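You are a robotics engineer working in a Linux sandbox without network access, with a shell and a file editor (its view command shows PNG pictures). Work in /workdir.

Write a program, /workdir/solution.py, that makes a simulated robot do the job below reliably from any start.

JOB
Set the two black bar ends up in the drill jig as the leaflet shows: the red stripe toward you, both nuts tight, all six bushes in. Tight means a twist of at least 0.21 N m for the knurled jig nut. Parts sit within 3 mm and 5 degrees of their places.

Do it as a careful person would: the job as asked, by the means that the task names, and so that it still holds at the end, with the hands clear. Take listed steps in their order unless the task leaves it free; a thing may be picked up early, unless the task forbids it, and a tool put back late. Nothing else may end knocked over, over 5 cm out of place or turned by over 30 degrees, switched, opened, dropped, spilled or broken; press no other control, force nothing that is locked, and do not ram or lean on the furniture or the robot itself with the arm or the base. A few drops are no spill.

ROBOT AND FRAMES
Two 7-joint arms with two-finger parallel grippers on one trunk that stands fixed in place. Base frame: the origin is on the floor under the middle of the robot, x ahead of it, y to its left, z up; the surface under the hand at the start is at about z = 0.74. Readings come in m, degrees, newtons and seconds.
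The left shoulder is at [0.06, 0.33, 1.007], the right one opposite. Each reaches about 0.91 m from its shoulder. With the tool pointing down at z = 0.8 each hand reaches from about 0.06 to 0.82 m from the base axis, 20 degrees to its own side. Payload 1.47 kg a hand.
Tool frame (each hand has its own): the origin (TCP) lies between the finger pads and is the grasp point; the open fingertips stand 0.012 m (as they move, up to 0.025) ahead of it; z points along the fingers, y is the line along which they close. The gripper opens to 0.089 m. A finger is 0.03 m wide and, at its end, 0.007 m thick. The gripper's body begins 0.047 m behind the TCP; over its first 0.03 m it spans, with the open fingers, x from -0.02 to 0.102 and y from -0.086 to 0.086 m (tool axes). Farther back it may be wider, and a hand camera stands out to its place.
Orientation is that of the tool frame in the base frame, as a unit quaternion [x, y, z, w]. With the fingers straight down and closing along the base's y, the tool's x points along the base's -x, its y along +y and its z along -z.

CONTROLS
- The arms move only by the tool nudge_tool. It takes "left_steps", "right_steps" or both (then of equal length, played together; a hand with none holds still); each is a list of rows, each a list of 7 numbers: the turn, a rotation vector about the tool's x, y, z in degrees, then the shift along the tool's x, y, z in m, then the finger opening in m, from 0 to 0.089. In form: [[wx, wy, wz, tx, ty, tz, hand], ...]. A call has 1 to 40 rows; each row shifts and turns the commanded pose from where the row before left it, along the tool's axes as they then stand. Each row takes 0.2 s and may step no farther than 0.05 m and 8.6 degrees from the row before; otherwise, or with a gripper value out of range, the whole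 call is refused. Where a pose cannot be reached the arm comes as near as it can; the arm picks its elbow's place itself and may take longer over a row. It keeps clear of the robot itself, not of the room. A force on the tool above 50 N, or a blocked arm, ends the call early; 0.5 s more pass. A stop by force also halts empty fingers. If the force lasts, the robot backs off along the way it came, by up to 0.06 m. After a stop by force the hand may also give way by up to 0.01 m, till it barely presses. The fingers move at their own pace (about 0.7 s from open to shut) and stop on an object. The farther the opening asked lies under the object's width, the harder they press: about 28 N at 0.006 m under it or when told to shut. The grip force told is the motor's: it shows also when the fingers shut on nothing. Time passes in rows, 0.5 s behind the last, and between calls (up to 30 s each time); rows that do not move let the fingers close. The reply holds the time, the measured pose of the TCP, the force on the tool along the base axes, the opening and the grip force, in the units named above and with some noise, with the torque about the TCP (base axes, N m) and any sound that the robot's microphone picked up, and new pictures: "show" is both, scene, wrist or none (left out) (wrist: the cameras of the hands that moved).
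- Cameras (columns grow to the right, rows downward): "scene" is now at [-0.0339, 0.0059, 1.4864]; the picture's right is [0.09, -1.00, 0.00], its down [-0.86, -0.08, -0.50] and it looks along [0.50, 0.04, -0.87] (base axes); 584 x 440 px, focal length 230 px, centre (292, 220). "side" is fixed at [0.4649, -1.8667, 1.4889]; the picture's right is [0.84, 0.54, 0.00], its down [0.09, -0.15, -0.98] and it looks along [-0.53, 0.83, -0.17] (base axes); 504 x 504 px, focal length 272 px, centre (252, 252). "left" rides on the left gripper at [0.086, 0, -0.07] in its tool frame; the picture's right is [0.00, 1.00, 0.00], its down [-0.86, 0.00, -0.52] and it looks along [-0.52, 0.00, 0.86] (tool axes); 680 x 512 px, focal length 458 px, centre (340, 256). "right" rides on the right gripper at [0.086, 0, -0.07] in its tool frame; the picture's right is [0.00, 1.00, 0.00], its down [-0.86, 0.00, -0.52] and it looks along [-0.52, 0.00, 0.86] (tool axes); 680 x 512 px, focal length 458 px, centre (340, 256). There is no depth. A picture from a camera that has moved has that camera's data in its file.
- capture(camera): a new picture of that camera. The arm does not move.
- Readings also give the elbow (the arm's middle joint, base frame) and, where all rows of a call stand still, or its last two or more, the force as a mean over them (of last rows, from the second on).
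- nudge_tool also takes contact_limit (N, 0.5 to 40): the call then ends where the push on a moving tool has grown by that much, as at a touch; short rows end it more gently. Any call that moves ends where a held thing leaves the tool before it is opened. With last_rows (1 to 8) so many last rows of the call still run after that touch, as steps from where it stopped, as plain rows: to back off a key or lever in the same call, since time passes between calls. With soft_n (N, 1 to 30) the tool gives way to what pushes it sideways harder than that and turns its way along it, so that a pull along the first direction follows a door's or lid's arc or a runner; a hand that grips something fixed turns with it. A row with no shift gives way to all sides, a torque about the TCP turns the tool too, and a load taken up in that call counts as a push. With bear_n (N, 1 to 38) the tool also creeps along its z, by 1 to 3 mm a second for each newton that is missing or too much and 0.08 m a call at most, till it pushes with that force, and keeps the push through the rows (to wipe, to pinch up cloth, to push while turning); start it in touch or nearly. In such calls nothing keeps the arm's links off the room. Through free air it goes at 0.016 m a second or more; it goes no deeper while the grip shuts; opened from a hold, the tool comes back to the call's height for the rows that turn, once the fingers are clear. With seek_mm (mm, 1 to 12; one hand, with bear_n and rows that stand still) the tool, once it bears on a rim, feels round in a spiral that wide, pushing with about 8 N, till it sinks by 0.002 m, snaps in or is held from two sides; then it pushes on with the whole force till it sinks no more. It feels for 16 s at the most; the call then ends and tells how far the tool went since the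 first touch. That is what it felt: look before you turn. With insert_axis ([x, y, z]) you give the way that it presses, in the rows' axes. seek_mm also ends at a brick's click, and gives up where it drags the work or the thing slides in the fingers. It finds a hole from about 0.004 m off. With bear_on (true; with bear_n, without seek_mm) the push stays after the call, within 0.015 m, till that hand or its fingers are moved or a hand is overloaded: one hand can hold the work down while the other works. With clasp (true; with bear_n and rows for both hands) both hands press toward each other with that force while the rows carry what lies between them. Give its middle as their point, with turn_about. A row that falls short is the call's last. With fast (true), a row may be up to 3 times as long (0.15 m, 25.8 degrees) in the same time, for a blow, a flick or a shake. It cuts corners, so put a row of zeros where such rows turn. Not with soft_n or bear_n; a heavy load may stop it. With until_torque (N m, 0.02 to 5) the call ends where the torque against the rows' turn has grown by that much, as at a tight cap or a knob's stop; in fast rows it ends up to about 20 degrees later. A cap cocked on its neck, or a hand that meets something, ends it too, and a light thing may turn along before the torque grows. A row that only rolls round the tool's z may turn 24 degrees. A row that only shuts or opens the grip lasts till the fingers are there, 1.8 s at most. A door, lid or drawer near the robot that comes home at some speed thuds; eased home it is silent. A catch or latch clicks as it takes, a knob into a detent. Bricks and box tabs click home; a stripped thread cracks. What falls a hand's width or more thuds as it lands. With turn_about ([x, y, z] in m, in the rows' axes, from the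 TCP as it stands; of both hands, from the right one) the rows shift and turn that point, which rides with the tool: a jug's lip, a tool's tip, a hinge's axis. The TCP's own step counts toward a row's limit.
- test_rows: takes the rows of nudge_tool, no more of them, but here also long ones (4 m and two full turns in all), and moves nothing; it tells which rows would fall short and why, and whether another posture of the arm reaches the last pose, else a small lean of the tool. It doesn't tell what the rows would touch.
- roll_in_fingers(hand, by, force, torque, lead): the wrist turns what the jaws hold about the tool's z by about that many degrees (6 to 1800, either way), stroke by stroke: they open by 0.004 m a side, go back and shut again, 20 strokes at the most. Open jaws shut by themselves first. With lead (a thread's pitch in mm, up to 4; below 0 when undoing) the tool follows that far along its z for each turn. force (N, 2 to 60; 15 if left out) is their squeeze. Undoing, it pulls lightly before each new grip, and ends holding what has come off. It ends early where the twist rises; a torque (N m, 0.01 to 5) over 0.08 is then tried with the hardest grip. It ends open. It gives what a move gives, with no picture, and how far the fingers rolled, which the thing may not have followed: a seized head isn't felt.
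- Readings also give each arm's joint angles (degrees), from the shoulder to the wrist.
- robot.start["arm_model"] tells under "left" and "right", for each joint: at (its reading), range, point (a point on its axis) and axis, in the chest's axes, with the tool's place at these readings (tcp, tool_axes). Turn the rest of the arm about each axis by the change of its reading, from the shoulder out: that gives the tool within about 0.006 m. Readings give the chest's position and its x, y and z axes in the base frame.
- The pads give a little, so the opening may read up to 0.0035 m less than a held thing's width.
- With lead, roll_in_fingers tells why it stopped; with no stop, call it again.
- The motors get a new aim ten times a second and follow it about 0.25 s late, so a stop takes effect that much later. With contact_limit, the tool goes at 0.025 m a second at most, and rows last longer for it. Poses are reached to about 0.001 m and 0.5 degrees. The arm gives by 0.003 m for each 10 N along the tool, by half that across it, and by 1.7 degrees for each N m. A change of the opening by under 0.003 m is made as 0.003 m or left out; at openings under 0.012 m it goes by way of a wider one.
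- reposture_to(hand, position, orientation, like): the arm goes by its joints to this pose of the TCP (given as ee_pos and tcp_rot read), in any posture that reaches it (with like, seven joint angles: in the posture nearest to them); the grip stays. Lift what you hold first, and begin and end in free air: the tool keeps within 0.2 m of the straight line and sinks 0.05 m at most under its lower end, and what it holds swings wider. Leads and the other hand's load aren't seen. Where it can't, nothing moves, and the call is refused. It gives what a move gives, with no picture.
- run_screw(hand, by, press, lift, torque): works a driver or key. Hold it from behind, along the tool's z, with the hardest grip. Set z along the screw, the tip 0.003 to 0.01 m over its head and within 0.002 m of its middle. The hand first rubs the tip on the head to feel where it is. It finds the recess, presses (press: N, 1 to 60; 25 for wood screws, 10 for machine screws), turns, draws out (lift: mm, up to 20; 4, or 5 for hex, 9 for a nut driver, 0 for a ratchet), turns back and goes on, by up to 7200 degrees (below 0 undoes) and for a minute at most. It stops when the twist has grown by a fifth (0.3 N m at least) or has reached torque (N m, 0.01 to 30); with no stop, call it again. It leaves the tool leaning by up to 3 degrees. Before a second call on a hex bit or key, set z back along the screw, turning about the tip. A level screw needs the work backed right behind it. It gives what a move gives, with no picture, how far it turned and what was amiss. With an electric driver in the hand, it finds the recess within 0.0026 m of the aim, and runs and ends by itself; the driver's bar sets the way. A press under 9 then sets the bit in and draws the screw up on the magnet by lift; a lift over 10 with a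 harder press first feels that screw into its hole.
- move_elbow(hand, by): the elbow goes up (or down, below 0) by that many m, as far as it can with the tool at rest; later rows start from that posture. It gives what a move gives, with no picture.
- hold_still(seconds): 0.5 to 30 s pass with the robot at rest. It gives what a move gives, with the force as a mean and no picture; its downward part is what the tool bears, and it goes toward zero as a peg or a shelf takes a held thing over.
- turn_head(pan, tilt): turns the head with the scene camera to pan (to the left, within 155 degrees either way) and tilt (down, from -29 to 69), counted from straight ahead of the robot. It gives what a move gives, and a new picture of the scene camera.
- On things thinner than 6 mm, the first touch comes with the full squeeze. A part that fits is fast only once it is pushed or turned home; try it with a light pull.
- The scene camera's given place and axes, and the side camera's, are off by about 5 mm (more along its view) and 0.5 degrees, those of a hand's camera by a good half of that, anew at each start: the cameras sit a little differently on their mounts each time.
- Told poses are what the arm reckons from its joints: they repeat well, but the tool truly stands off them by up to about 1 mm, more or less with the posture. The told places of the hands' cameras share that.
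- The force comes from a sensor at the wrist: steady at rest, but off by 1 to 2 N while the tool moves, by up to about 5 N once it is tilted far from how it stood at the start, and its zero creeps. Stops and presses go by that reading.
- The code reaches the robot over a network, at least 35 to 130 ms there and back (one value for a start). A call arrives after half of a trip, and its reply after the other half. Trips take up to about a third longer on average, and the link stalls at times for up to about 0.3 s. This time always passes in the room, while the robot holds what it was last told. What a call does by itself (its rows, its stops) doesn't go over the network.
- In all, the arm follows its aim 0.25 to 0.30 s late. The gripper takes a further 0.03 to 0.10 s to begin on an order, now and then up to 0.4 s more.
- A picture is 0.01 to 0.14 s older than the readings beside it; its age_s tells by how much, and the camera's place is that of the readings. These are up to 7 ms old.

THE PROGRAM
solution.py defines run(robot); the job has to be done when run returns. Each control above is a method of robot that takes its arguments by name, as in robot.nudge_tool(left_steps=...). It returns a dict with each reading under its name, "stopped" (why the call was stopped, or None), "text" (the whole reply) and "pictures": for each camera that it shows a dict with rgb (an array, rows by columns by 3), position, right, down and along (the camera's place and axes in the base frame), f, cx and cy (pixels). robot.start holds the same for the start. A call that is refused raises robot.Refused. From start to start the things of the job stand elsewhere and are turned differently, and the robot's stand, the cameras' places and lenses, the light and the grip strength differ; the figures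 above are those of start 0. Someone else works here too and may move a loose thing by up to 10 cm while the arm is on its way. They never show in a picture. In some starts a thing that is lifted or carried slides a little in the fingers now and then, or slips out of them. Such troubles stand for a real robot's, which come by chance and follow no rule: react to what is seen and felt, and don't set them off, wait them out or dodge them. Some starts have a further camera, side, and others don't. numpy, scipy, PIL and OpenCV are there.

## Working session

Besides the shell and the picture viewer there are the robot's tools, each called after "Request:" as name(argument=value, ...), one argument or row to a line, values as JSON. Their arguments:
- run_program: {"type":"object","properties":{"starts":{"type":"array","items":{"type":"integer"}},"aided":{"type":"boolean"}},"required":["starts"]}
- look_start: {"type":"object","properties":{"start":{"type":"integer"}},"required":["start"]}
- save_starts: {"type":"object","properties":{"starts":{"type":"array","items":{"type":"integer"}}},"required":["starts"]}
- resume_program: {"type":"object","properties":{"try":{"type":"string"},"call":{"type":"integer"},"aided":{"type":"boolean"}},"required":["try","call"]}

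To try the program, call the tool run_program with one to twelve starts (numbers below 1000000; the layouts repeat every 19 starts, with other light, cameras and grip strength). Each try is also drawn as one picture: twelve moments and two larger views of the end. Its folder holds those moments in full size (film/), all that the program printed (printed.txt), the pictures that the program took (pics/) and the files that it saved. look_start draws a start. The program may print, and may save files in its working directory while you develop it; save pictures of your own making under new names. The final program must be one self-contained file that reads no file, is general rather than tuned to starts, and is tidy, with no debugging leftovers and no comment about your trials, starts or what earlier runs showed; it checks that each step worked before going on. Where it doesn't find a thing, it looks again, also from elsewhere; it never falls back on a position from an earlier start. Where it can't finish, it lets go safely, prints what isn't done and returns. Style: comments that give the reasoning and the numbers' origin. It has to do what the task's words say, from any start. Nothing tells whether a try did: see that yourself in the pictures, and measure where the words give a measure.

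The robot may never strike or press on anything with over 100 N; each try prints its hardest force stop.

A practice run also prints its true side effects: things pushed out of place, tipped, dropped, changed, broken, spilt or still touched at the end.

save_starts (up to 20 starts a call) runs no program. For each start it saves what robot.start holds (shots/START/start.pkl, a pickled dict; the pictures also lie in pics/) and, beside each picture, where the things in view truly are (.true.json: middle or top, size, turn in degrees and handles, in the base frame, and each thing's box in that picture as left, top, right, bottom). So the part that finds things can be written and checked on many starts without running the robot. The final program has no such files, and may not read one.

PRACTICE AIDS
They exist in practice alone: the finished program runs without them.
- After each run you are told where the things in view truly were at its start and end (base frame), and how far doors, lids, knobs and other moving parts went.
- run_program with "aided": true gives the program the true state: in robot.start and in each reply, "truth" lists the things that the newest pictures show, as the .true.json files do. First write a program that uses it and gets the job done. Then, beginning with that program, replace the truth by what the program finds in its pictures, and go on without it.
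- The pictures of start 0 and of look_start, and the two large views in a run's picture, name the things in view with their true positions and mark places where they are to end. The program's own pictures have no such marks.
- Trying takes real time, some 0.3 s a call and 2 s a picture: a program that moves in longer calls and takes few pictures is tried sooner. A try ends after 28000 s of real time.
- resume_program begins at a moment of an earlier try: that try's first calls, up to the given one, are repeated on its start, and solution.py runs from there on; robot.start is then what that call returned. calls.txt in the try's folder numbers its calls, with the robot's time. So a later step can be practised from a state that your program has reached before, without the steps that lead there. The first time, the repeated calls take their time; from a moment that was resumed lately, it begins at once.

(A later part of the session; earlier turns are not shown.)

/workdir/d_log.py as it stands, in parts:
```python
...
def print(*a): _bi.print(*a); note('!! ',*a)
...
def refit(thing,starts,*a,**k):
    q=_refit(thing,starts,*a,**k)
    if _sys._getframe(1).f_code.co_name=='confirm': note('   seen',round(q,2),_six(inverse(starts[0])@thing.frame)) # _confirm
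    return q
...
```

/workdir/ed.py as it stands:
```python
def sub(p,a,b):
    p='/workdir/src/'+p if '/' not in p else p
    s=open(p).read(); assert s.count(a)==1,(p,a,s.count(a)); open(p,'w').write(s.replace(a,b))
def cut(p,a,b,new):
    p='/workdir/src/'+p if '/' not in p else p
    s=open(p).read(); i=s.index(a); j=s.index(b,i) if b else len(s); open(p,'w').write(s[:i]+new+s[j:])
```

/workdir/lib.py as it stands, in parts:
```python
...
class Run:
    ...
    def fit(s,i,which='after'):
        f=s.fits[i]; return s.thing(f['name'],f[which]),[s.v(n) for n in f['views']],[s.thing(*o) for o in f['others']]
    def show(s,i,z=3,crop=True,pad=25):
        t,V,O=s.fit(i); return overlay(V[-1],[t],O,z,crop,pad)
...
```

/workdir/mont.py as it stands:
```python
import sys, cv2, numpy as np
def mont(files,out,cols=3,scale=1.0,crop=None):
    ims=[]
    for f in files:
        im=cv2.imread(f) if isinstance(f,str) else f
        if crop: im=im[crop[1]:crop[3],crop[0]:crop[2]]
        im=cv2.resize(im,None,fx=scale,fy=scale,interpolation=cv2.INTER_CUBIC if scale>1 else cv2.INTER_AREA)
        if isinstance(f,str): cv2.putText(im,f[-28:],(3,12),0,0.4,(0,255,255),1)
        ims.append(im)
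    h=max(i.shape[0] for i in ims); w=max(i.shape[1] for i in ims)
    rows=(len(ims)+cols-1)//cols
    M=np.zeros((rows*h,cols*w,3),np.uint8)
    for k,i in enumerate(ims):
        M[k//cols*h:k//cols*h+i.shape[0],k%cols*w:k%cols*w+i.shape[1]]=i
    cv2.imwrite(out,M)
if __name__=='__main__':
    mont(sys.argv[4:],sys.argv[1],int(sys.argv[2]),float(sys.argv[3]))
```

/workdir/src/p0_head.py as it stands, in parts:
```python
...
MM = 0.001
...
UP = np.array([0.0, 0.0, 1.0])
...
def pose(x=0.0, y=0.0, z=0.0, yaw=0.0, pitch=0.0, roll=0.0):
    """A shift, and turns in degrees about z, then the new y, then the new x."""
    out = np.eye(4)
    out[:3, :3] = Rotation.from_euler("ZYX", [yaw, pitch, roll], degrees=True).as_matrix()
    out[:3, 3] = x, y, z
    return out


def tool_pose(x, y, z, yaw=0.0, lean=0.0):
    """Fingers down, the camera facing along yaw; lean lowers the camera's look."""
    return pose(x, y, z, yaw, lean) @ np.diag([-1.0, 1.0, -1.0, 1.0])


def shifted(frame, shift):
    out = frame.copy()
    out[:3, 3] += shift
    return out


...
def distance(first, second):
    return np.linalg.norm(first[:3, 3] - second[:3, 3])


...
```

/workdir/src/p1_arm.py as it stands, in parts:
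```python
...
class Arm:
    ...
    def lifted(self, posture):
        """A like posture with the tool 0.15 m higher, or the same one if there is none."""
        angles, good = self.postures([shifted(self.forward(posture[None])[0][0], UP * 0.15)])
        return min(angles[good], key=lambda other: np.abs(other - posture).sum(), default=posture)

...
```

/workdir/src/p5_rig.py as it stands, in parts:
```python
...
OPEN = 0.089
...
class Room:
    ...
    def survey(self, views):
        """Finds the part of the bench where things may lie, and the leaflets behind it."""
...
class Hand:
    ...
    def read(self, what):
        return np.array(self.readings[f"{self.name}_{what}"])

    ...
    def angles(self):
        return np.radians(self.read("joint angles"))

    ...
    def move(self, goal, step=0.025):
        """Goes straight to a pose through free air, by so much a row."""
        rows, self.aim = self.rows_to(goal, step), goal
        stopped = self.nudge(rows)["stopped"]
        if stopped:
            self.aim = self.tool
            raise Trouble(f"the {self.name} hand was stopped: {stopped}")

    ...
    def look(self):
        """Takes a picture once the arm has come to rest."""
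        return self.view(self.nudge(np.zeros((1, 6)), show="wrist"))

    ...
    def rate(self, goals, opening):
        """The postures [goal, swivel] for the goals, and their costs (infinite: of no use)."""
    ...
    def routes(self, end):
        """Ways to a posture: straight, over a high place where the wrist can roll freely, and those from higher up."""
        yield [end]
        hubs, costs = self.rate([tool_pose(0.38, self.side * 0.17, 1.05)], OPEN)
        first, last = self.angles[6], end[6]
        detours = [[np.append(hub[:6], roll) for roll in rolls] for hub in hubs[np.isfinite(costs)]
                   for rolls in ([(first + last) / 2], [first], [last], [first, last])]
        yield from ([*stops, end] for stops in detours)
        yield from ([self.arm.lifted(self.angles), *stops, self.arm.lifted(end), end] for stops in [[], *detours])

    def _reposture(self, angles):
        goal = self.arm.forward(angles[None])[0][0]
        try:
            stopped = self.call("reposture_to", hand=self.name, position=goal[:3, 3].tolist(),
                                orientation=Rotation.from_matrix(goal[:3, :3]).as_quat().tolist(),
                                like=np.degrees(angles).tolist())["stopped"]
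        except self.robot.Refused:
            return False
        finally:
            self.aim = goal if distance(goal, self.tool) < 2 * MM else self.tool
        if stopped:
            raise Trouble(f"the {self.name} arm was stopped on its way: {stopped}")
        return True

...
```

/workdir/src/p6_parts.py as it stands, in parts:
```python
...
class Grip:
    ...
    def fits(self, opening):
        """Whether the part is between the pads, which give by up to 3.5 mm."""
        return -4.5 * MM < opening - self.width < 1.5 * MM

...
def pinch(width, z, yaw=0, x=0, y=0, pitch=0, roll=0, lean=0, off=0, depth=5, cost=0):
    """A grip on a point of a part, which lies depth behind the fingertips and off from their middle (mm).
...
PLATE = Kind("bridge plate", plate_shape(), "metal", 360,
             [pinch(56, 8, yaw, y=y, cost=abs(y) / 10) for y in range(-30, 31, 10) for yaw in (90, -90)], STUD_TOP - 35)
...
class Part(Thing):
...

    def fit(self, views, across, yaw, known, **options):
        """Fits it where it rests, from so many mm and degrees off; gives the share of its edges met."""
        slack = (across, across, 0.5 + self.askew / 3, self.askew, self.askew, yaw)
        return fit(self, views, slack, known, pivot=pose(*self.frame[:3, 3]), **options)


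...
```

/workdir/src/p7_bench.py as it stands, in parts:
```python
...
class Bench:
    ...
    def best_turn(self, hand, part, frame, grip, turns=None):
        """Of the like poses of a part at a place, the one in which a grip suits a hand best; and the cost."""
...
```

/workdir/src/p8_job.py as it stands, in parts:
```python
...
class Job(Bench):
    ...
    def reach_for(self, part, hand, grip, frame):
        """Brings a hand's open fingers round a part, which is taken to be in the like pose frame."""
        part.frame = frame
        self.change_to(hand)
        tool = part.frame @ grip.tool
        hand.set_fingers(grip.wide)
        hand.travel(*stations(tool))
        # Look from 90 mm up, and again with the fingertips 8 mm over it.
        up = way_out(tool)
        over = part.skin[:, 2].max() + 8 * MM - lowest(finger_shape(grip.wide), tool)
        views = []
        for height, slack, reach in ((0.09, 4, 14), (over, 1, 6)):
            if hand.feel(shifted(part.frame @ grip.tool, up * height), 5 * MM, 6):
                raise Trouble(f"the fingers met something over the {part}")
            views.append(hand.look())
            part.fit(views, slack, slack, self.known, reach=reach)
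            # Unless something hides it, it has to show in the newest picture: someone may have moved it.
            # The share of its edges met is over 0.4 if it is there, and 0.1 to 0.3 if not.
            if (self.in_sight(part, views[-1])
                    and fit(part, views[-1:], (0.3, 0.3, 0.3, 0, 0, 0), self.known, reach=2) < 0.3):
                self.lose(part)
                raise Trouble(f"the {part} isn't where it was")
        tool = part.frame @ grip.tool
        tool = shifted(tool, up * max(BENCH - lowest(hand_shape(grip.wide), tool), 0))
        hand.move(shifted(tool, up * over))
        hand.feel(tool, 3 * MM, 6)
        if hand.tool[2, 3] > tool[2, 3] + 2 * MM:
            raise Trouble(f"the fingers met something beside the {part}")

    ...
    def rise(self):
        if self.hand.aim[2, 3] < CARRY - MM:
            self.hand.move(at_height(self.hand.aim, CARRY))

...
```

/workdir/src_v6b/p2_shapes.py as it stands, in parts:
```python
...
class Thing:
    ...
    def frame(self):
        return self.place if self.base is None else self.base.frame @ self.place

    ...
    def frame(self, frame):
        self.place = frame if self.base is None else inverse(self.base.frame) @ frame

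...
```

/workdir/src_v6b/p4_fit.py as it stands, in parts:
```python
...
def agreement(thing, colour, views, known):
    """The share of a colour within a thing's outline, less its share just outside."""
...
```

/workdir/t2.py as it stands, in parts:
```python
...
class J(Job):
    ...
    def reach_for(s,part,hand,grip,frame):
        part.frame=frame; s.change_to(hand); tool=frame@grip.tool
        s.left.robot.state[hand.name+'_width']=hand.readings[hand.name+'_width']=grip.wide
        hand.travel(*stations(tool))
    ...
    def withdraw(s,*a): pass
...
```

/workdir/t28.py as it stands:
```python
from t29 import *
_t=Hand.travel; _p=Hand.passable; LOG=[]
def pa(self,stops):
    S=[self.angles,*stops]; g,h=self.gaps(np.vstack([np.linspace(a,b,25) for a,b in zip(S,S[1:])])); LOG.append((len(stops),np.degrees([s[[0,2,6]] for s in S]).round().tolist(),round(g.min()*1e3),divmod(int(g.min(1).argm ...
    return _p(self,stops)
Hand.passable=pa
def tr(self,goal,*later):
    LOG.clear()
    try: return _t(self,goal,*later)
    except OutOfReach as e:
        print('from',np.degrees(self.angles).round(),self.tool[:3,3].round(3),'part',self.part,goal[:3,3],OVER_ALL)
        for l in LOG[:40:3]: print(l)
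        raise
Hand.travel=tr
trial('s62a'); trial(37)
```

Request:
run_program(
  starts=[58,62,69],
)

```text
start 58: the program ran to its end; ended at 1270 s after 525 calls; force stops 0; side effects: none; picture: runs/020_start58/film.png
truly, at the start (base frame, m): jig bridge plate middle [0.339, 0.088, 0.746], turned -87.0 degrees; jig spigot middle [0.266, 0.274, 0.77], turned -96.0 degrees; jig saddle middle [0.571, 0.064, 0.754], turned -120.0 degrees; black bar end middle [0.491, 0.427, 0.763], turned 20.0 degrees; jig sleeve middle [0.374, 0.349, 0.757], turned 151.0 degrees; thick washer middle [0.271, 0.329, 0.772], turned -96.0 degrees; large drill bush middle [0.253, 0.145, 0.762], turned -96.0 degrees; jig spigot middle [0.237, -0.024, 0.77], turned -96.0 degrees; jig saddle middle [0.331, -0.108, 0.754], turned 63.0 degrees; black bar end middle [0.478, -0.093, 0.763], turned 2.0 degrees; jig sleeve middle [0.458, -0.011, 0.757], turned -145.0 degrees; thick washer middle [0.231, -0.079, 0.772], turned -96.0 degrees; large drill bush middle [0.249, 0.105, 0.762], turned -96.0 degrees; knurled jig nut middle [0.365, 0.284, 0.748], turned -74.0 degrees; knurled jig nut middle [0.302, -0.189, 0.748], turned 82.0 degrees; jig parts block middle [0.251, 0.125, 0.757], turned -96.0 degrees
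truly, at the end (base frame, m): jig bridge plate middle [0.472, 0.11, 0.801], turned -90.0 degrees; jig spigot middle [0.42, 0.145, 0.768], turned -165.0 degrees; jig saddle middle [0.472, 0.145, 0.766], turned -90.0 degrees; black bar end middle [0.476, 0.145, 0.794], turned 0.0 degrees; jig spigot middle [0.42, 0.075, 0.768], turned -59.0 degrees; jig saddle middle [0.472, 0.075, 0.766], turned 90.0 degrees; black bar end middle [0.476, 0.075, 0.794], turned 0.0 degrees; jig sleeve middle [0.472, 0.028, 0.777], turned -148.0 degrees; thick washer middle [0.472, 0.028, 0.809], turned -105.0 degrees; small drill bush middle [0.49, 0.075, 0.807], turned -135.0 degrees; knurled jig nut middle [0.472, 0.192, 0.82], turned -90.0 degrees; knurled jig nut middle [0.472, 0.028, 0.82], turned 93.0 degrees; masking plug middle [0.265, -0.411, 0.758], turned -90.0 degrees; masking plug middle [0.265, -0.457, 0.758], turned -90.0 degrees; wooden spindle middle [0.34, -0.305, 0.776], turned -90.0 degrees; plug block middle [0.265, -0.48, 0.748], turned -90.0 degrees
Trying to put in the bridge plate: the bridge plate has left the fingers.

start 62: the program ran to its end; ended at 1299 s after 551 calls; force stops 0; side effects: none; picture: runs/020_start62/film.png
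truly, at the start (base frame, m): jig bridge plate middle [0.341, 0.123, 0.746], turned -92.0 degrees; jig saddle middle [0.327, -0.016, 0.754], turned -9.0 degrees; black bar end middle [0.376, 0.368, 0.763], turned -65.0 degrees; jig sleeve middle [0.472, 0.208, 0.757], turned 116.0 degrees; jig spigot middle [0.248, -0.11, 0.77], turned -93.0 degrees; jig saddle middle [0.595, 0.02, 0.754], turned -57.0 degrees; black bar end middle [0.492, -0.163, 0.763], turned -142.0 degrees; jig sleeve middle [0.291, -0.229, 0.757], turned 84.0 degrees; knurled jig nut middle [0.504, 0.294, 0.748], turned 97.0 degrees; knurled jig nut middle [0.341, -0.076, 0.748], turned 113.0 degrees; wooden spindle middle [0.34, -0.29, 0.776], turned -90.0 degrees; jig parts block middle [0.255, 0.04, 0.757], turned -93.0 degrees; stripped bar end middle [0.486, -0.284, 0.761], turned -180.0 degrees; jig leaflet middle [0.746, 0.09, 0.873], turned -87.0 degrees; wooden spindle middle [0.34, -0.355, 0.776], turned -90.0 degrees; masking cap middle [0.265, -0.314, 0.748], turned -90.0 degrees
truly, at the end (base frame, m): jig bridge plate middle [0.472, 0.06, 0.801], turned -90.0 degrees; jig spigot middle [0.42, 0.095, 0.768], turned -104.0 degrees; jig saddle middle [0.472, 0.025, 0.766], turned 90.0 degrees; black bar end middle [0.476, 0.095, 0.794], turned 0.0 degrees; large drill bush middle [0.454, 0.095, 0.807], turned -135.0 degrees; middle drill bush middle [0.473, 0.095, 0.807], turned -135.0 degrees; small drill bush middle [0.491, 0.094, 0.807], turned -135.0 degrees; jig spigot middle [0.42, 0.025, 0.768], turned -92.0 degrees; jig saddle middle [0.472, 0.095, 0.766], turned -90.0 degrees; black bar end middle [0.476, 0.025, 0.794], turned 0.0 degrees; jig sleeve middle [0.472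, -0.022, 0.777], turned -180.0 degrees; thick washer middle [0.472, -0.022, 0.809], turned -105.0 degrees; large drill bush middle [0.455, 0.025, 0.807], turned -45.0 degrees; middle drill bush middle [0.473, 0.025, 0.807], turned -45.0 degrees; small drill bush middle [0.491, 0.025, 0.807], turned -45.0 degrees; knurled jig nut middle [0.472, -0.022, 0.82], turned 129.0 degrees
Trying to put in the left small bush: the small bush isn't where it was.
Trying to put in the right small bush: the small bush isn't where it was.

start 69: the program ran to its end; ended at 1529 s after 653 calls; force stops 0; side effects: none; picture: runs/020_start69/film.png
truly, at the start (base frame, m): jig bridge plate middle [0.379, 0.159, 0.746], turned -96.0 degrees; jig saddle middle [0.444, 0.308, 0.754], turned -89.0 degrees; black bar end middle [0.393, 0.447, 0.763], turned -113.0 degrees; jig sleeve middle [0.602, 0.155, 0.757], turned -104.0 degrees; jig saddle middle [0.509, 0.002, 0.754], turned -42.0 degrees; black bar end middle [0.539, -0.077, 0.763], turned 164.0 degrees; jig sleeve middle [0.614, 0.079, 0.757], turned -156.0 degrees; knurled jig nut middle [0.577, 0.339, 0.748], turned -176.0 degrees; knurled jig nut middle [0.383, 0.02, 0.748], turned 79.0 degrees; wooden spindle middle [0.39, -0.19, 0.776], turned -90.0 degrees; stripped bar end middle [0.536, -0.184, 0.761], turned -180.0 degrees; wooden spindle middle [0.39, -0.255, 0.776], turned -90.0 degrees; stripped bar end middle [0.536, -0.25, 0.761], turned -180.0 degrees; jig parts block middle [0.299, 0.183, 0.757], turned -91.0 degrees; jig leaflet middle [0.787, 0.075, 0.873], turned -86.0 degrees
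truly, at the end (base frame, m): jig bridge plate middle [0.522, 0.16, 0.801], turned -90.0 degrees; jig spigot middle [0.47, 0.195, 0.768], turned -166.0 degrees; jig saddle middle [0.522, 0.195, 0.766], turned -90.0 degrees; black bar end middle [0.526, 0.195, 0.794], turned 0.0 degrees; jig sleeve middle [0.522, 0.078, 0.777], turned 141.0 degrees; large drill bush middle [0.504, 0.194, 0.807], turned -135.0 degrees; middle drill bush middle [0.522, 0.194, 0.807], turned -45.0 degrees; small drill bush middle [0.54, 0.195, 0.807], turned -134.0 degrees; jig spigot middle [0.47, 0.125, 0.768], turned -59.0 degrees; jig saddle middle [0.522, 0.125, 0.766], turned -90.0 degrees; black bar end middle [0.526, 0.125, 0.794], turned 0.0 degrees; thick washer middle [0.522, 0.078, 0.809], turned -61.0 degrees; large drill bush middle [0.505, 0.124, 0.807], turned -45.0 degrees; middle drill bush middle [0.523, 0.124, 0.807], turned -45.0 degrees; small drill bush middle [0.541, 0.124, 0.807], turned -45.0 degrees; knurled jig nut middle [0.522, 0.078, 0.82], turned 99.0 degrees
Trying to put in the left bar end: the sleeve has left the fingers.
Trying to put in the right sleeve: the sleeve has left the fingers.
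```

```bash
cd /workdir && wc -l mc1.txt && grep -c FAIL mc1.txt; grep FAIL mc1.txt | cut -c1-220; grep -c drag mc1.txt; pgrep -af t26; for s in 58 62 69; do echo == $s; grep -n -A14 '!!' runs/020_start$s/log.txt | grep -v '^[0-9]*-   c' | cut -c1-200 | head -40; done; cat e_slip.py e_drop.py
```

```text
368 mc1.txt
3
275 L17 fell bar end (3.6, 85.7) (560,336) gap 29 FAIL  bar:lL6>(580,320 side) bar:lL60>(580,340) bar:lL60>(580,340) bar:lL60>(580,340) bar:lL60>(580,340) ['the left arm finds no clear way to [0.45', 'the left arm finds 
333 L17 moved bar end (3.6, 85.7) (488,299) gap 16 FAIL  bar:lL6>(580,320 side) bar:lL60>(580,340) bar:lL60>(580,340) bar:lL60>(580,340) bar:lL60>(580,340) ['the left arm finds no clear way to [0.45', 'the left arm finds
342 L11 moved bridge plate (0, 0) (397,24) gap 13 FAIL  ['no hand can take the bridge plate'] 5s
13
== 58
387:!!  Trying to put in the bridge plate: the bridge plate has left the fingers.
388-== free_hand
390-== survey
400-  f152 find_block block v[44, 45, 46, 47] share 0.92 moved [ 0.24 -0.    0.37 -0.    0.    0.4 ]
== 62
741:!!  Trying to put in the left small bush: the small bush isn't where it was.
742-== free_hand
745-== survey
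755-  f284 find_block block v[80, 81, 82, 83] share 0.80 moved [-0.36 -0.    0.26 -0.    0.   -0.58]
--
802:!!  Trying to put in the right small bush: the small bush isn't where it was.
803-== free_hand
806-== survey
816-  f296 find_block block v[90, 91, 92, 93] share 0.78 moved [-0.4   0.    0.1   0.    0.   -0.56]
== 69
184:!!  Trying to put in the left bar end: the sleeve has left the fingers.
185-== free_hand
187-== survey
197-  f57 find_block block v[28, 29, 30, 31] share 0.89 moved [ 0.79 -0.    0.2  -0.    0.   -0.5 ]
--
434:!!  Trying to put in the right sleeve: the sleeve has left the fingers.
435-== free_hand
438-== survey
448-  f438 find_block block v[61, 62, 63, 64] share 0.89 moved [ 0.69 -0.    0.14 -0.    0.   -0.53]
# dev test of the recovery: lets go of some parts on the way
_carry=Job.carry; _done=set(); _rng=[None]; _SEED=1; _P_DROP=0.3
def carry(self,frame,height):
    hand=self.hand; step=self.todo[0]
    if _rng[0] is None: _rng[0]=np.random.default_rng([_SEED,int(abs(self.jig.frame[0,3]*1e3)),int(abs(self.jig.frame[1,3]*1e3))])
    r=_rng[0]
    if id(step) not in _done and hand.part.kind is step.kind and upright(hand.part.frame):
        _done.add(id(step))
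        if r.random()<_P_DROP:
            self.rise(); a=hand.aim
            T=shifted(a,(frame[:3,3]-a[:3,3])*(1,1,0)*r.uniform(0,1))
            T=T@twist(np.r_[0,0,0,r.normal(size=2)*(0.08 if step.kind is PLATE else 0.2),0])
            try: hand.travel(T)
            except OutOfReach: pass
            note('== DROP',step,(hand.part.frame[:3,3]*1e3).round())
            hand.set_fingers(hand.grip.width+5*MM)
    return _carry(self,frame,height)
Job.carry=carry
def _insert(self, base, seat):
    hand, part = self.hand, self.hand.part
    depth = part.kind.depth; grip = hand.grip
    view, frame = self.hover(base.frame @ seat, depth + 12)
    seat = inverse(base.frame) @ frame
    fit(base, [view], (1, 1, 0.5, 0, 0, 0.3), self.known)
    home = base.frame @ seat
    out = unit((home[:3,3] - hand.arm.shoulder) * (1,1,0)); side = np.cross(UP, out)
    rng = np.random.default_rng(1)
    def tool(h, r=0, t=0):
        tip = apply(part.place, np.zeros(3))
        T = (home @ grip.tool).copy(); T[:3,3] = home[:3,3] + (UP*(depth+h) + out*r + side*t)*MM - T[:3,:3] @ tip
        return T
    def state():
        d = (part.frame[:3,3] - home[:3,3]) / MM; F = hand.read('force')
        return 'r %5.2f t %5.2f h %5.2f F %4.1f %4.1f %4.1f' % (d@out, d@side, d[2]-depth, F@out, F@side, F[2])
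    def go(T, still=1, **k):
        rows, hand.aim = hand.rows_to(T, 2*MM), T
        hand.nudge(rows + [np.zeros(6)]*still, **k)
    def true_z():
        hand.look()
        near = [t for t in _views[-1][4] if 'bush' in t['name'] and np.linalg.norm(np.array(t['centre'][:2]) - home[:2,3]) < 0.05]
        return [(np.array(t['centre'])*1e3).round(1).tolist() for t in near]
    for i in range(24):
        r, t = rng.uniform(-0.7, 0.7, 2)
        go(tool(2.0, r, t)); a = state()
        go(tool(-2.5, r, t)); b = state()
        hand.let_go(base); hand.set_fingers(grip.wide)
        z = true_z()
        note('#', i, a[:15], '|', b, '|', z)
        if not z: break
        up = z[0][2] - 807
        if abs(up) > 13: break
        go(shifted(home @ grip.tool, UP*max(up, 0)*MM))
        hand.set_fingers(grip.shut)
        hand.part, hand.grip = part, grip; part.base = hand; part.place = inverse(grip.tool)
        go(tool(6))
        self.see_hold(); note('# hold', _six(grip.tool @ part.place))
    raise SystemExit
Job.insert = _insert
_work = Job.work
def work(self):
    try: _work(self)
    except SystemExit: pass
Job.work = work
```

```bash
cd /workdir && sed -n '728,830p' runs/020_start62/log.txt | cut -c1-210; grep FAIL mc1.txt | cut -c1-420
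```

```text
== carry_out put in the left small bush
   state 381
== reach_for small bush[260.2 140.9 751.2]
   c382 l nudge2  t1004 [473.9 143.1 910. ] F [0.8 0.6 0.3] w19.1 q3 -8  
   c383 l repos  t1006 [259.7 133.  909.8] F [0.6 0.6 0.5] w19.1 q3 39  
   c384 l nudge7 {'contact_limit': 6} t1008 [260.3 132.8 879.2] F [0.5 0.8 0.5] w19.1 q3 42  
   c385 l nudge1 {'show': 'wrist'} t1008 [260.3 132.8 879.4] F [0.5 0.7 0.2] w19.1 q3 42  
  f280 reach_for small bush v[78] share 0.41 moved [-0.73  2.63 -0.03  0.   -0.    0.  ]
  f281 reach_for small bush v[78] share 0.40 moved [ 0.06 -0.01  0.01 -0.   -0.   -0.  ]
   c386 l nudge15 {'contact_limit': 6} t1012 [258.2 135.6 805.3] F [0.6 0.7 0.6] w19.1 q3 51  
   c387 l nudge1 {'show': 'wrist'} t1013 [258.1 135.9 805.4] F [0.5 0.6 0.8] w19.1 q3 51  
  f282 reach_for small bush v[78, 79] share 0.30 moved [ 0.13 -0.42 -0.31  0.    0.   -0.  ]
  f283 reach_for small bush v[79] share 0.26 moved [-0.05 -0.02 -0.05  0.   -0.    0.  ]
!!  Trying to put in the left small bush: the small bush isn't where it was.
== free_hand
   c388 l nudge2  t1014 [258.1 135.9 805.4] F [0.4 0.6 0.8] w26.1 q3 51  
   c389 l nudge5  t1016 [257.8 136.2 910.3] F [0.5 0.4 0.1] w26.1 q3 38  
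== survey
   c390 l nudge2  t1018 [257.9 136.  910.1] F [0.6 0.8 0.4] w88.8 q3 38  
   c391 l repos  t1019 [ 470.3  304.4 1080.8] F [0.2 0.5 0.6] w88.8 q3 36  
   c392 l nudge1 {'show': 'wrist'} t1020 [ 470.2  303.2 1079.5] F [0.4 0.7 0.4] w88.8 q3 37  
   c393 l repos  t1022 [ 469.6   79.9 1079.7] F [0.6 0.8 0.4] w88.8 q3 60  
   c394 l nudge1 {'show': 'wrist'} t1023 [ 469.5   80.  1079.7] F [0.5 0.6 0.5] w88.8 q3 60  
   c395 l repos  t1027 [ 469.8  -49.7 1080.3] F [0.1 0.6 0.4] w88.8 q3 1  
   c396 l nudge1 {'show': 'wrist'} t1028 [ 469.8  -49.7 1080.4] F [0.  0.7 0.3] w88.8 q3 1  
   c397 l repos  t1031 [ 470.6  199.7 1079.8] F [0.6 0.9 0.6] w88.8 q3 1  
   c398 l nudge1 {'show': 'wrist'} t1032 [ 469.9  200.3 1079.7] F [0.4 0.9 0.2] w88.8 q3 1  
  f284 find_block block v[80, 81, 82, 83] share 0.80 moved [-0.36 -0.    0.26 -0.    0.   -0.58]
   stock []
== reach_for small bush[259.9 140.9 751.3]
   c399 l nudge2  t1037 [ 469.9  200.2 1079.8] F [0.4 0.8 0.5] w19.1 q3 1  
   c400 l repos  t1039 [265.7 146.6 909.5] F [0.2 0.6 0.7] w19.1 q3 40  
   c401 l nudge7 {'contact_limit': 6} t1041 [266.1 146.3 879.5] F [0.6 0.8 0.7] w19.1 q3 44  
   c402 l nudge1 {'show': 'wrist'} t1042 [266.2 146.2 879.4] F [0.5 0.5 0.6] w19.1 q3 44  
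  f285 reach_for small bush v[84] share 0.61 moved [ 0.08 -1.37 -0.04  0.    0.   -0.  ]
  f286 reach_for small bush v[84] share 0.60 moved [-0.    0.05 -0.   -0.   -0.    0.  ]
   c403 l nudge15 {'contact_limit': 6} t1045 [265.5 144.6 805.4] F [0.2 0.9 0.5] w19.1 q3 54  
   c404 l nudge1 {'show': 'wrist'} t1046 [265.6 144.4 805.7] F [0.4 1.1 0.3] w19.1 q3 54  
  f287 reach_for small bush v[84, 85] share 0.71 moved [-0.21  0.2   0.38  0.   -0.   -0.  ]
  f288 reach_for small bush v[85] share 0.83 moved [ 0.04 -0.03  0.02 -0.    0.   -0.  ]
   c405 l nudge1  t1047 [265.6 144.4 805.7] F [0.3 1.  0.3] w19.1 q3 54  
   c406 l nudge6 {'contact_limit': 6} t1049 [265.8 144.3 789.7] F [0.3 0.7 0.8] w19.1 q3 57  
   c407 l nudge2  t1050 [265.8 144.4 789.8] F [0.5 0.7 0.9] w11.6 q3 57  
   c408 l nudge5  t1052 [265.5 144.4 807.6] F [0.5 0.8 0.2] w11.6 q3 54  
   c409 l nudge5  t1054 [264.9 145.1 910.1] F [0.8 0.6 0.4] w11.6 q3 40  
== insert bridge plate[472.8  60.  795. ]
   c410 l repos  t1056 [499.4  94.6 909.9] F [0.6 0.5 0.5] w11.6 q3 -18  
   c411 l nudge11 {'contact_limit': 6} t1059 [498.4  94.7 854.8] F [0.6 0.8 0.6] w11.6 q3 -17  
   c412 l nudge1 {'show': 'wrist'} t1060 [498.5  94.7 855.2] F [0.4 0.7 0.6] w11.6 q3 -17  
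  f289 refit small bush v[86] share 0.92 moved [ 0.01 -0.26 -0.26  0.25 -0.04 -0.01]
  f290 see_base bridge plate v[86] share 0.94 moved [ 0.42 -0.27  0.46  0.   -0.    0.04]
   c413 l nudge3  t1061 [498.7  94.8 848. ] F [0.7 0.6 0.7] w11.6 q3 -17  
   c414 l nudge5 {'contact_limit': 12} t1062 [498.7  94.5 840.3] F [0.4 0.4 0.1] w11.6 q3 -17  
   c415 l nudge7 {'contact_limit': 12} t1064 [499.3  94.2 834.6] F [-1.3  1.9  8.1] w11.6 q3 -16  
   home 0.21 [-1.3  1.9  8.1]
   c416 l nudge2  t1066 [499.   94.3 834.6] F [0.7 0.6 0.3] w19.1 q3 -16  
   c417 l nudge6  t1068 [498.5  95.1 856.1] F [0.6 0.9 0.5] w19.1 q3 -17  
   c418 l nudge1 {'show': 'wrist'} t1069 [498.7  94.9 855.7] F [0.7 1.  0.6] w19.1 q3 -17  
  f291 refit small bush v[87] share 0.81 moved [-0.13  0.1   0.08 -0.95  0.24  0.  ]
   seen 0.81 [-0.13  0.1   0.08 -0.95  0.24  0.  ]
   c419 l nudge3  t1070 [498.6  94.8 910.8] F [0.5 0.7 0.3] w19.1 q3 -17  
== carry_out put in the right small bush
   state 419
== reach_for small bush[250.9 -58.9 751.3]
   c420 l nudge2  t1073 [498.6  94.8 910.4] F [0.7 0.8 0.5] w19.1 q3 -17  
   c421 l repos  t1074 [255.1 -65.2 909.8] F [0.4 0.8 0.3] w19.1 q3 3  
   c422 l nudge7 {'contact_limit': 6} t1076 [256.3 -64.4 879.3] F [0.6 0.9 0.4] w19.1 q3 4  
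   c423 l nudge1 {'show': 'wrist'} t1077 [256.3 -64.5 879.4] F [0.4 1.1 0.5] w19.1 q3 3  
  f292 reach_for small bush v[88] share 0.43 moved [-0.28  1.91  0.01 -0.   -0.   -0.  ]
  f293 reach_for small bush v[88] share 0.42 moved [ 0.02  0.01  0.01 -0.    0.   -0.  ]
   c424 l nudge15 {'contact_limit': 6} t1081 [255.9 -62.9 805.4] F [0.3 0.9 0.4] w19.1 q3 4  
   c425 l nudge1 {'show': 'wrist'} t1082 [255.9 -63.  805.6] F [0.6 0.9 0.5] w19.1 q3 4  
  f294 reach_for small bush v[88, 89] share 0.32 moved [-0.11 -0.19 -0.25 -0.   -0.   -0.  ]
  f295 reach_for small bush v[89] share 0.28 moved [-0.07 -0.07 -0.1   0.   -0.    0.  ]
!!  Trying to put in the right small bush: the small bush isn't where it was.
== free_hand
   c426 l nudge2  t1083 [255.9 -63.  805.6] F [0.6 0.8 0.5] w26.1 q3 4  
   c427 l nudge5  t1085 [256.  -61.9 910.1] F [0.7 0.5 0.5] w26.1 q3 5  
== survey
   c428 l nudge2  t1086 [256.2 -62.  909.9] F [0.4 0.5 0.4] w88.8 q3 5  
   c429 l repos  t1090 [ 470.   303.5 1079.8] F [0.6 0.9 0.7] w88.8 q3 37  
   c430 l nudge1 {'show': 'wrist'} t1090 [ 469.9  303.3 1080. ] F [0.4 0.9 0.7] w88.8 q3 37  
   c431 l repos  t1093 [ 470.2   81.  1080.1] F [0.7 1.1 0.3] w88.8 q3 61  
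   c432 l nudge1 {'show': 'wrist'} t1094 [ 469.7   79.4 1080.1] F [0.6 0.9 0.2] w88.8 q3 61  
   c433 l repos  t1099 [ 469.8  -49.8 1079.7] F [0.3 1.  0.2] w88.8 q3 1  
   c434 l nudge1 {'show': 'wrist'} t1100 [ 469.7  -49.8 1080. ] F [0.3 0.9 0.4] w88.8 q3 1  
   c435 l repos  t1102 [ 469.4  200.1 1080.4] F [0.2 1.1 0.4] w88.8 q3 0  
   c436 l nudge1 {'show': 'wrist'} t1103 [ 469.6  200.1 1080. ] F [0.6 0.9 0.5] w88.8 q3 0  
  f296 find_block block v[90, 91, 92, 93] share 0.78 moved [-0.4   0.    0.1   0.    0.   -0.56]
   stock []
== reach_for small bush[251.  -58.9 751.1]
   c437 l nudge2  t1107 [ 469.6  200.1 1080. ] F [0.7 0.8 0.3] w18.8 q3 0  
   c438 l repos  t1109 [256.9 -53.3 910.1] F [0.7 0.8 0.4] w18.8 q3 8  
   c439 l nudge7 {'contact_limit': 6} t1111 [258.1 -52.9 879.4] F [0.7 0.9 0.5] w18.8 q3 8  
   c440 l nudge1 {'show': 'wrist'} t1113 [257.2 -53.8 879.6] F [0.7 1.  0.2] w18.8 q3 8  
  f297 reach_for small bush v[94] share 0.54 moved [-0.04 -1.27  0.11 -0.   -0.    0.  ]
  f298 reach_for small bush v[94] share 0.55 moved [-0.01 -0.02  0.03  0.    0.    0.  ]
   c441 l nudge15 {'contact_limit': 6} t1117 [256.7 -55.2 805.2] F [0.6 0.8 0.4] w18.8 q3 2  
   c442 l nudge1 {'show': 'wrist'} t1118 [256.7 -55.5 805.6] F [0.6 0.7 0.3] w18.8 q3 2  
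  f299 reach_for small bush v[94, 95] share 0.68 moved [-0.01 -0.04  0.36 -0.   -0.    0.  ]
  f300 reach_for small bush v[95] share 0.75 moved [ 0.01  0.03 -0.   -0.    0.    0.  ]
   c443 l nudge1  t1118 [256.7 -55.4 805.6] F [0.7 0.8 0.4] w18.8 q3 2  
   c444 l nudge6 {'contact_limit': 6} t1120 [257.1 -56.  789. ] F [0.7 1.  0.6] w18.8 q3 2  
275 L17 fell bar end (3.6, 85.7) (560,336) gap 29 FAIL  bar:lL6>(580,320 side) bar:lL60>(580,340) bar:lL60>(580,340) bar:lL60>(580,340) bar:lL60>(580,340) ['the left arm finds no clear way to [0.45', 'the left arm finds no clear way to [0.45', 'the left arm finds no clear way to [0.45', 'the left arm finds no clear way to [0.45'] 41s
333 L17 moved bar end (3.6, 85.7) (488,299) gap 16 FAIL  bar:lL6>(580,320 side) bar:lL60>(580,340) bar:lL60>(580,340) bar:lL60>(580,340) bar:lL60>(580,340) ['the left arm finds no clear way to [0.45', 'the left arm finds no clear way to [0.45', 'the left arm finds no clear way to [0.45', 'the left arm finds no clear way to [0.45'] 36s
342 L11 moved bridge plate (0, 0) (397,24) gap 13 FAIL  ['no hand can take the bridge plate'] 5s
```

```bash
cd /workdir && export OPENBLAS_NUM_THREADS=1 && cat > t30.py <<'E'
from lib import *
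R=Run('020_start62')
ims=[cv2.resize(R.show(i,4,True,30),(420,420)) for i in (280,282,285,287,292,294)]
cv2.imwrite('v/a.png',np.vstack([np.hstack(ims[:3]),np.hstack(ims[3:])]))
for i in (280,292):
    f=R.fits[i]
    for d in [(0,0),(3,0),(-3,0),(0,3),(0,-3)]:
        for reach in (14,6):
            t,V,O=R.fit(i,'before'); t.frame=shifted(t.frame,np.r_[d,0]*MM); q=t.fit(V,4,4,O,reach=reach); print(i,d,reach,round(q,2),((t.frame-f['before'])[:3,3]*1e3).round(1),round(agreement(t,'metal',V,O),2))
E
python3 t30.py
```

```text
280 (0, 0) 14 0.41 [-0.7  2.6 -0. ] 0.58
280 (0, 0) 6 0.86 [-0.3 -1.2  0.1] 0.58
280 (3, 0) 14 0.85 [-0.3 -1.3  0.1] 0.58
280 (3, 0) 6 0.32 [2.6 0.  0. ] 0.34
280 (-3, 0) 14 0.28 [-3.3 -0.  -0.1] 0.33
280 (-3, 0) 6 0.32 [-2.7  0.8 -0. ] 0.41
280 (0, 3) 14 0.4 [-0.7  2.7 -0.1] 0.57
280 (0, 3) 6 0.4 [-0.7  2.8 -0.1] 0.57
280 (0, -3) 14 0.85 [-0.3 -1.3  0.1] 0.58
280 (0, -3) 6 0.85 [-0.3 -1.3  0.1] 0.58
292 (0, 0) 14 0.43 [-0.3  1.9  0. ] 0.39
292 (0, 0) 6 0.75 [-0.5 -1.8  0.1] 0.57
292 (3, 0) 14 0.28 [ 1.7 -0.3  0. ] 0.36
292 (3, 0) 6 0.49 [ 3.8  0.2 -0. ] 0.1
292 (-3, 0) 14 0.33 [-3.3  0.8 -0.1] 0.56
292 (-3, 0) 6 0.35 [-3.3  0.8 -0.1] 0.56
292 (0, 3) 14 0.44 [-0.3  1.9 -0. ] 0.39
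292 (0, 3) 6 0.37 [0.2 3.6 0. ] 0.18
292 (0, -3) 14 0.75 [-0.5 -1.8  0.1] 0.57
292 (0, -3) 6 0.74 [-0.5 -1.8  0.1] 0.57
```

View /workdir/v/a.png

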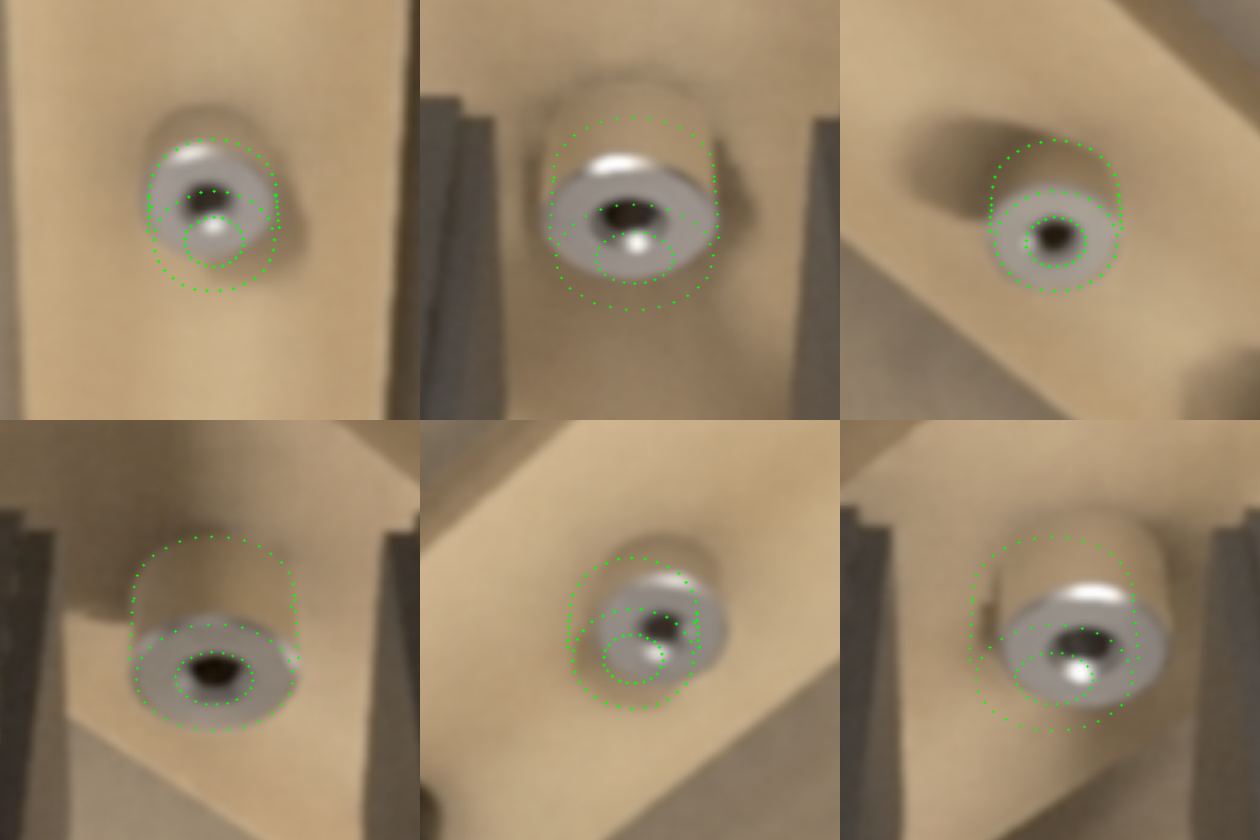

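```bash
cd /workdir && export OPENBLAS_NUM_THREADS=1 && python3 - <<'E'
from ed import *
sub('p6_parts.py','''    def fit(self, views, across, yaw, known, **options):
        """Fits it where it rests, from so many mm and degrees off; gives the share of its edges met."""
        slack = (across, across, 0.5 + self.askew / 3, self.askew, self.askew, yaw)
        return fit(self, views, slack, known, pivot=pose(*self.frame[:3, 3]), **options)
''','''    def fit(self, views, across, yaw, known, reach=6, starts=1):
        """Fits it where it rests, from so many mm and degrees off; gives the share of its edges met.

        A shiny side mirrors the wood, and a fit may catch on the top alone; so it can start from up to five places.
        """
        slack = (across, across, 0.5 + self.askew / 3, self.askew, self.askew, yaw)
        shifts = np.array([(0, 0, 0), (1, 0, 0), (-1, 0, 0), (0, 1, 0), (0, -1, 0)]) * 0.75 * across * MM
        frames = [shifted(self.frame, shift) for shift in shifts[:starts]]
        return refit(self, frames, views, slack, known, pivot=pose(*self.frame[:3, 3]), reach=reach)
''')
sub('p8_job.py','part.fit(views, slack, slack, self.known, reach=reach)','part.fit(views, slack, slack, self.known, reach, starts=5)')
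E
cat > t30.py <<'E'
from lib import *
n=0;worse=0;D=[]
for d in sorted(glob.glob('runs/018_start*')+glob.glob('runs/020_start*')):
    R=Run(d); F=R.fits
    for i,f in enumerate(F):
        if f['who']=='reach_for' and f['k'].get('reach')==14:
            j=[k for k in range(i+1,min(i+4,len(F))) if F[k]['who']=='reach_for' and F[k]['k'].get('reach')==6]
            t,V,O=R.fit(i,'before'); t.askew=f['slack'][3]; q=t.fit(V,4,4,O,14,5); ch=distance(t.frame,f['after'])*1e3; n+=1
            q2=e=np.nan
            if j:
                _,V2,O2=R.fit(j[0]); q2=t.fit(V2,1,1,O2,6,5); e=distance(t.frame,F[j[0]]['after'])*1e3
            if ch>.7 or e>.3: print(d[5:],f['name'],'share %.2f->%.2f shift %.1f'%(f['share'],q,ch),'| second %.2f->%.2f shift %.1f'%(F[j[0]]['share'] if j else np.nan,q2,e),flush=True)
print(n)
E
python3 t30.py; cat mc1.txt | wc -l;  grep FAIL mc1.txt | cut -c1-150
```

```text
018_start47 large bush share 0.44->0.56 shift 2.7 | second 0.37->0.44 shift 2.8
018_start51 small bush share 0.64->0.95 shift 3.1 | second 0.48->0.91 shift 3.3
018_start52 bar end share 0.72->0.72 shift 0.0 | second 0.62->0.67 shift 0.4
020_start62 small bush share 0.41->0.84 shift 3.9 | second 0.30->0.86 shift 3.6
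020_start62 small bush share 0.43->0.74 shift 3.8 | second 0.32->0.75 shift 3.4
366
385
275 L17 fell bar end (3.6, 85.7) (560,336) gap 29 FAIL  bar:lL6>(580,320 side) bar:lL60>(580,340) bar:lL60>(580,340) bar:lL60>(580,340) bar:lL60>(580,
333 L17 moved bar end (3.6, 85.7) (488,299) gap 16 FAIL  bar:lL6>(580,320 side) bar:lL60>(580,340) bar:lL60>(580,340) bar:lL60>(580,340) bar:lL60>(580
342 L11 moved bridge plate (0, 0) (397,24) gap 13 FAIL  ['no hand can take the bridge plate'] 5s
369 L15 moved bridge plate (0, 0) (402,50) gap 9 FAIL  ['no hand can take the bridge plate'] 5s
```

```bash
cd /workdir && export OPENBLAS_NUM_THREADS=1 && python3 t27.py 342 369 333 && sed -i "s/^trial.*/trial(333)/; s/from t29 import/from t26 import/; s/LOG\[:40:3\]/LOG[:60:5]/" t28.py && python3 t28.py 2>&1 | head -16 | cut -c1-260
```

```text
342 L11 moved bridge plate (0, 0) (397,24) gap 13
369 L15 moved bridge plate (0, 0) (402,50) gap 9
333 L17 moved bar end (3.6, 85.7) (488,299) gap 16
from [  16.  -25.  -40.  161.   84.   35. -140.] [0.447 0.36  0.91 ] part bar end [0.4564 0.3919 0.91  ] 0.839
(1, [[16.0, -40.0, -140.0], [-13.0, 0.0, -111.0]], 10, (0, 13), 13, 758, (0, 9))
(2, [[16.0, -40.0, -140.0], [2.0, 20.0, -125.0], [-13.0, 0.0, -111.0]], 12, (0, 0), 11, 827, (1, 14))
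(2, [[16.0, -40.0, -140.0], [51.0, -20.0, -140.0], [-13.0, 0.0, -111.0]], 12, (0, 0), 11, 821, (1, 14))
(4, [[16.0, -40.0, -140.0], [-2.0, -20.0, -100.0], [27.0, 0.0, -140.0], [-7.0, 0.0, -123.0], [-13.0, 0.0, -111.0]], 3, (0, 15), 11, 871, (3, 24))
(4, [[16.0, -40.0, -140.0], [-2.0, -20.0, -100.0], [2.0, 20.0, -111.0], [-7.0, 0.0, -123.0], [-13.0, 0.0, -111.0]], 3, (0, 15), 11, 871, (3, 24))
(5, [[16.0, -40.0, -140.0], [-2.0, -20.0, -100.0], [51.0, -20.0, -140.0], [51.0, -20.0, -111.0], [-7.0, 0.0, -123.0], [-13.0, 0.0, -111.0]], 3, (0, 15), 11, 871, (4, 24))
from [ -26.  -19.    0.  161.   90.   51. -141.] [0.447 0.36  0.91 ] part bar end [0.4564 0.3919 0.91  ] 0.839
(1, [[-26.0, 0.0, -141.0], [-13.0, 0.0, -111.0]], 7, (0, 13), 13, 715, (0, 10))
(2, [[-26.0, 0.0, -141.0], [2.0, 20.0, -126.0], [-13.0, 0.0, -111.0]], 12, (0, 0), 11, 826, (1, 14))
(2, [[-26.0, 0.0, -141.0], [51.0, -20.0, -141.0], [-13.0, 0.0, -111.0]], 12, (0, 0), 11, 821, (1, 14))
(4, [[-26.0, 0.0, -141.0], [-28.0, 0.0, -108.0], [27.0, 0.0, -141.0], [-7.0, 0.0, -123.0], [-13.0, 0.0, -111.0]], 5, (0, 14), 11, 871, (3, 24))
(4, [[-26.0, 0.0, -141.0], [-28.0, 0.0, -108.0], [2.0, 20.0, -111.0], [-7.0, 0.0, -123.0], [-13.0, 0.0, -111.0]], 5, (0, 14), 11, 871, (3, 24))
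(5, [[-26.0, 0.0, -141.0], [-28.0, 0.0, -108.0], [51.0, -20.0, -141.0], [51.0, -20.0, -111.0], [-7.0, 0.0, -123.0], [-13.0, 0.0, -111.0]], 5, (0, 14), 11, 871, (4, 24))
from [ -26.  -19.    0.  161.   90.   51. -141.] [0.447 0.36  0.91 ] part bar end [0.4564 0.3919 0.91  ] 0.839
(1, [[-26.0, 0.0, -141.0], [-13.0, 0.0, -111.0]], 7, (0, 13), 13, 715, (0, 10))
```

View /workdir/v/a.png

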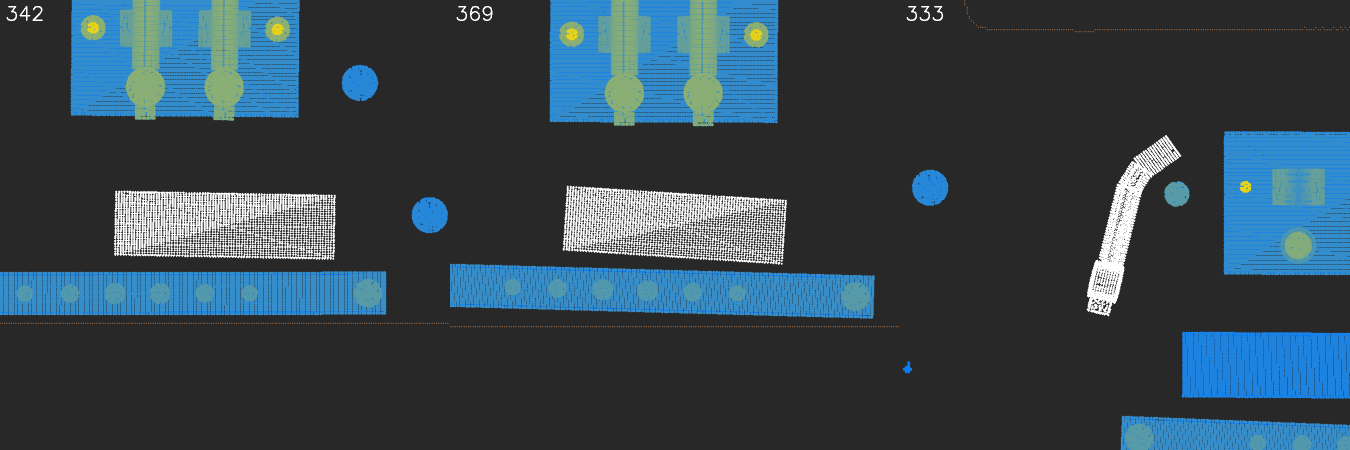

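```bash
cd /workdir && pkill -f t26.py; export OPENBLAS_NUM_THREADS=1 && python3 - <<'E'
from ed import *
cut('p5_rig.py','''        """Ways to a posture: straight''','''    def _reposture''','''        """Ways to a posture: straight, or over a high place where the wrist can roll freely; then with a lift too."""
        yield [end]
        hubs, costs = self.rate([tool_pose(0.38, self.side * 0.17, 1.05)], OPEN)
        first, last = self.angles[6], end[6]
        detours = [[np.append(hub[:6], roll) for roll in rolls] for hub in hubs[np.isfinite(costs)]
                   for rolls in ([(first + last) / 2], [first], [last], [first, last])]
        for up, down, stops in product(([], [self.arm.lifted(self.angles)]), ([], [self.arm.lifted(end)]),
                                       [*detours, []]):
            yield [*up, *stops, *down, end]

''')
E
cat > e_press.py <<'E'
# dev test: can the plate be slid by pressing on it?
def work(self):
    self.survey(0)
    part=next(p for p in self.parts if p.kind is PLATE)
    def truth():
        self.hand.look()
        return [((np.array(t['centre'])*1e3).round(1).tolist(),t.get('turn',t.get('yaw'))) for t in _views[-1][4] if 'bridge' in t['name']]
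    for press,d in ((2,(0,.025,0)),(4,(0,-.025,0)),(4,(.012,0,0)),(6,(-.012,0,0))):
        grips=[pinch(30,12,yaw,depth=-.5) for yaw in (0,90,180,270)]
        grip=min(grips,key=lambda g:self.best_turn(self.left,part,part.frame,g)[0]); hand=self.left
        self.reach_for(part,hand,grip,part.frame); a=truth()
        hand.move(shifted(hand.aim,UP*-(press+.5)*MM),1*MM); F=hand.read('force')
        hand.move(shifted(hand.aim,np.array(d)),3*MM); F2=hand.read('force')
        self.withdraw(grip); self.rise(); print(press,d,a,truth(),F,F2)
        part.frame=shifted(part.frame,np.array(d))
Job.work=work
E
python3 build.py d_log.py e_press.py; python3 t26.py 333 275
```

```text
333 L17 moved bar end (3.6, 85.7) (488,299) gap 16 ok  bar:lL6>(580,320 side) bar:lL60>(580,340) bar:l2  21s
275 L17 fell bar end (3.6, 85.7) (560,336) gap 29 ok  bar:lL6>(580,320 side) bar:lL60>(580,340) bar:l2  22s
```

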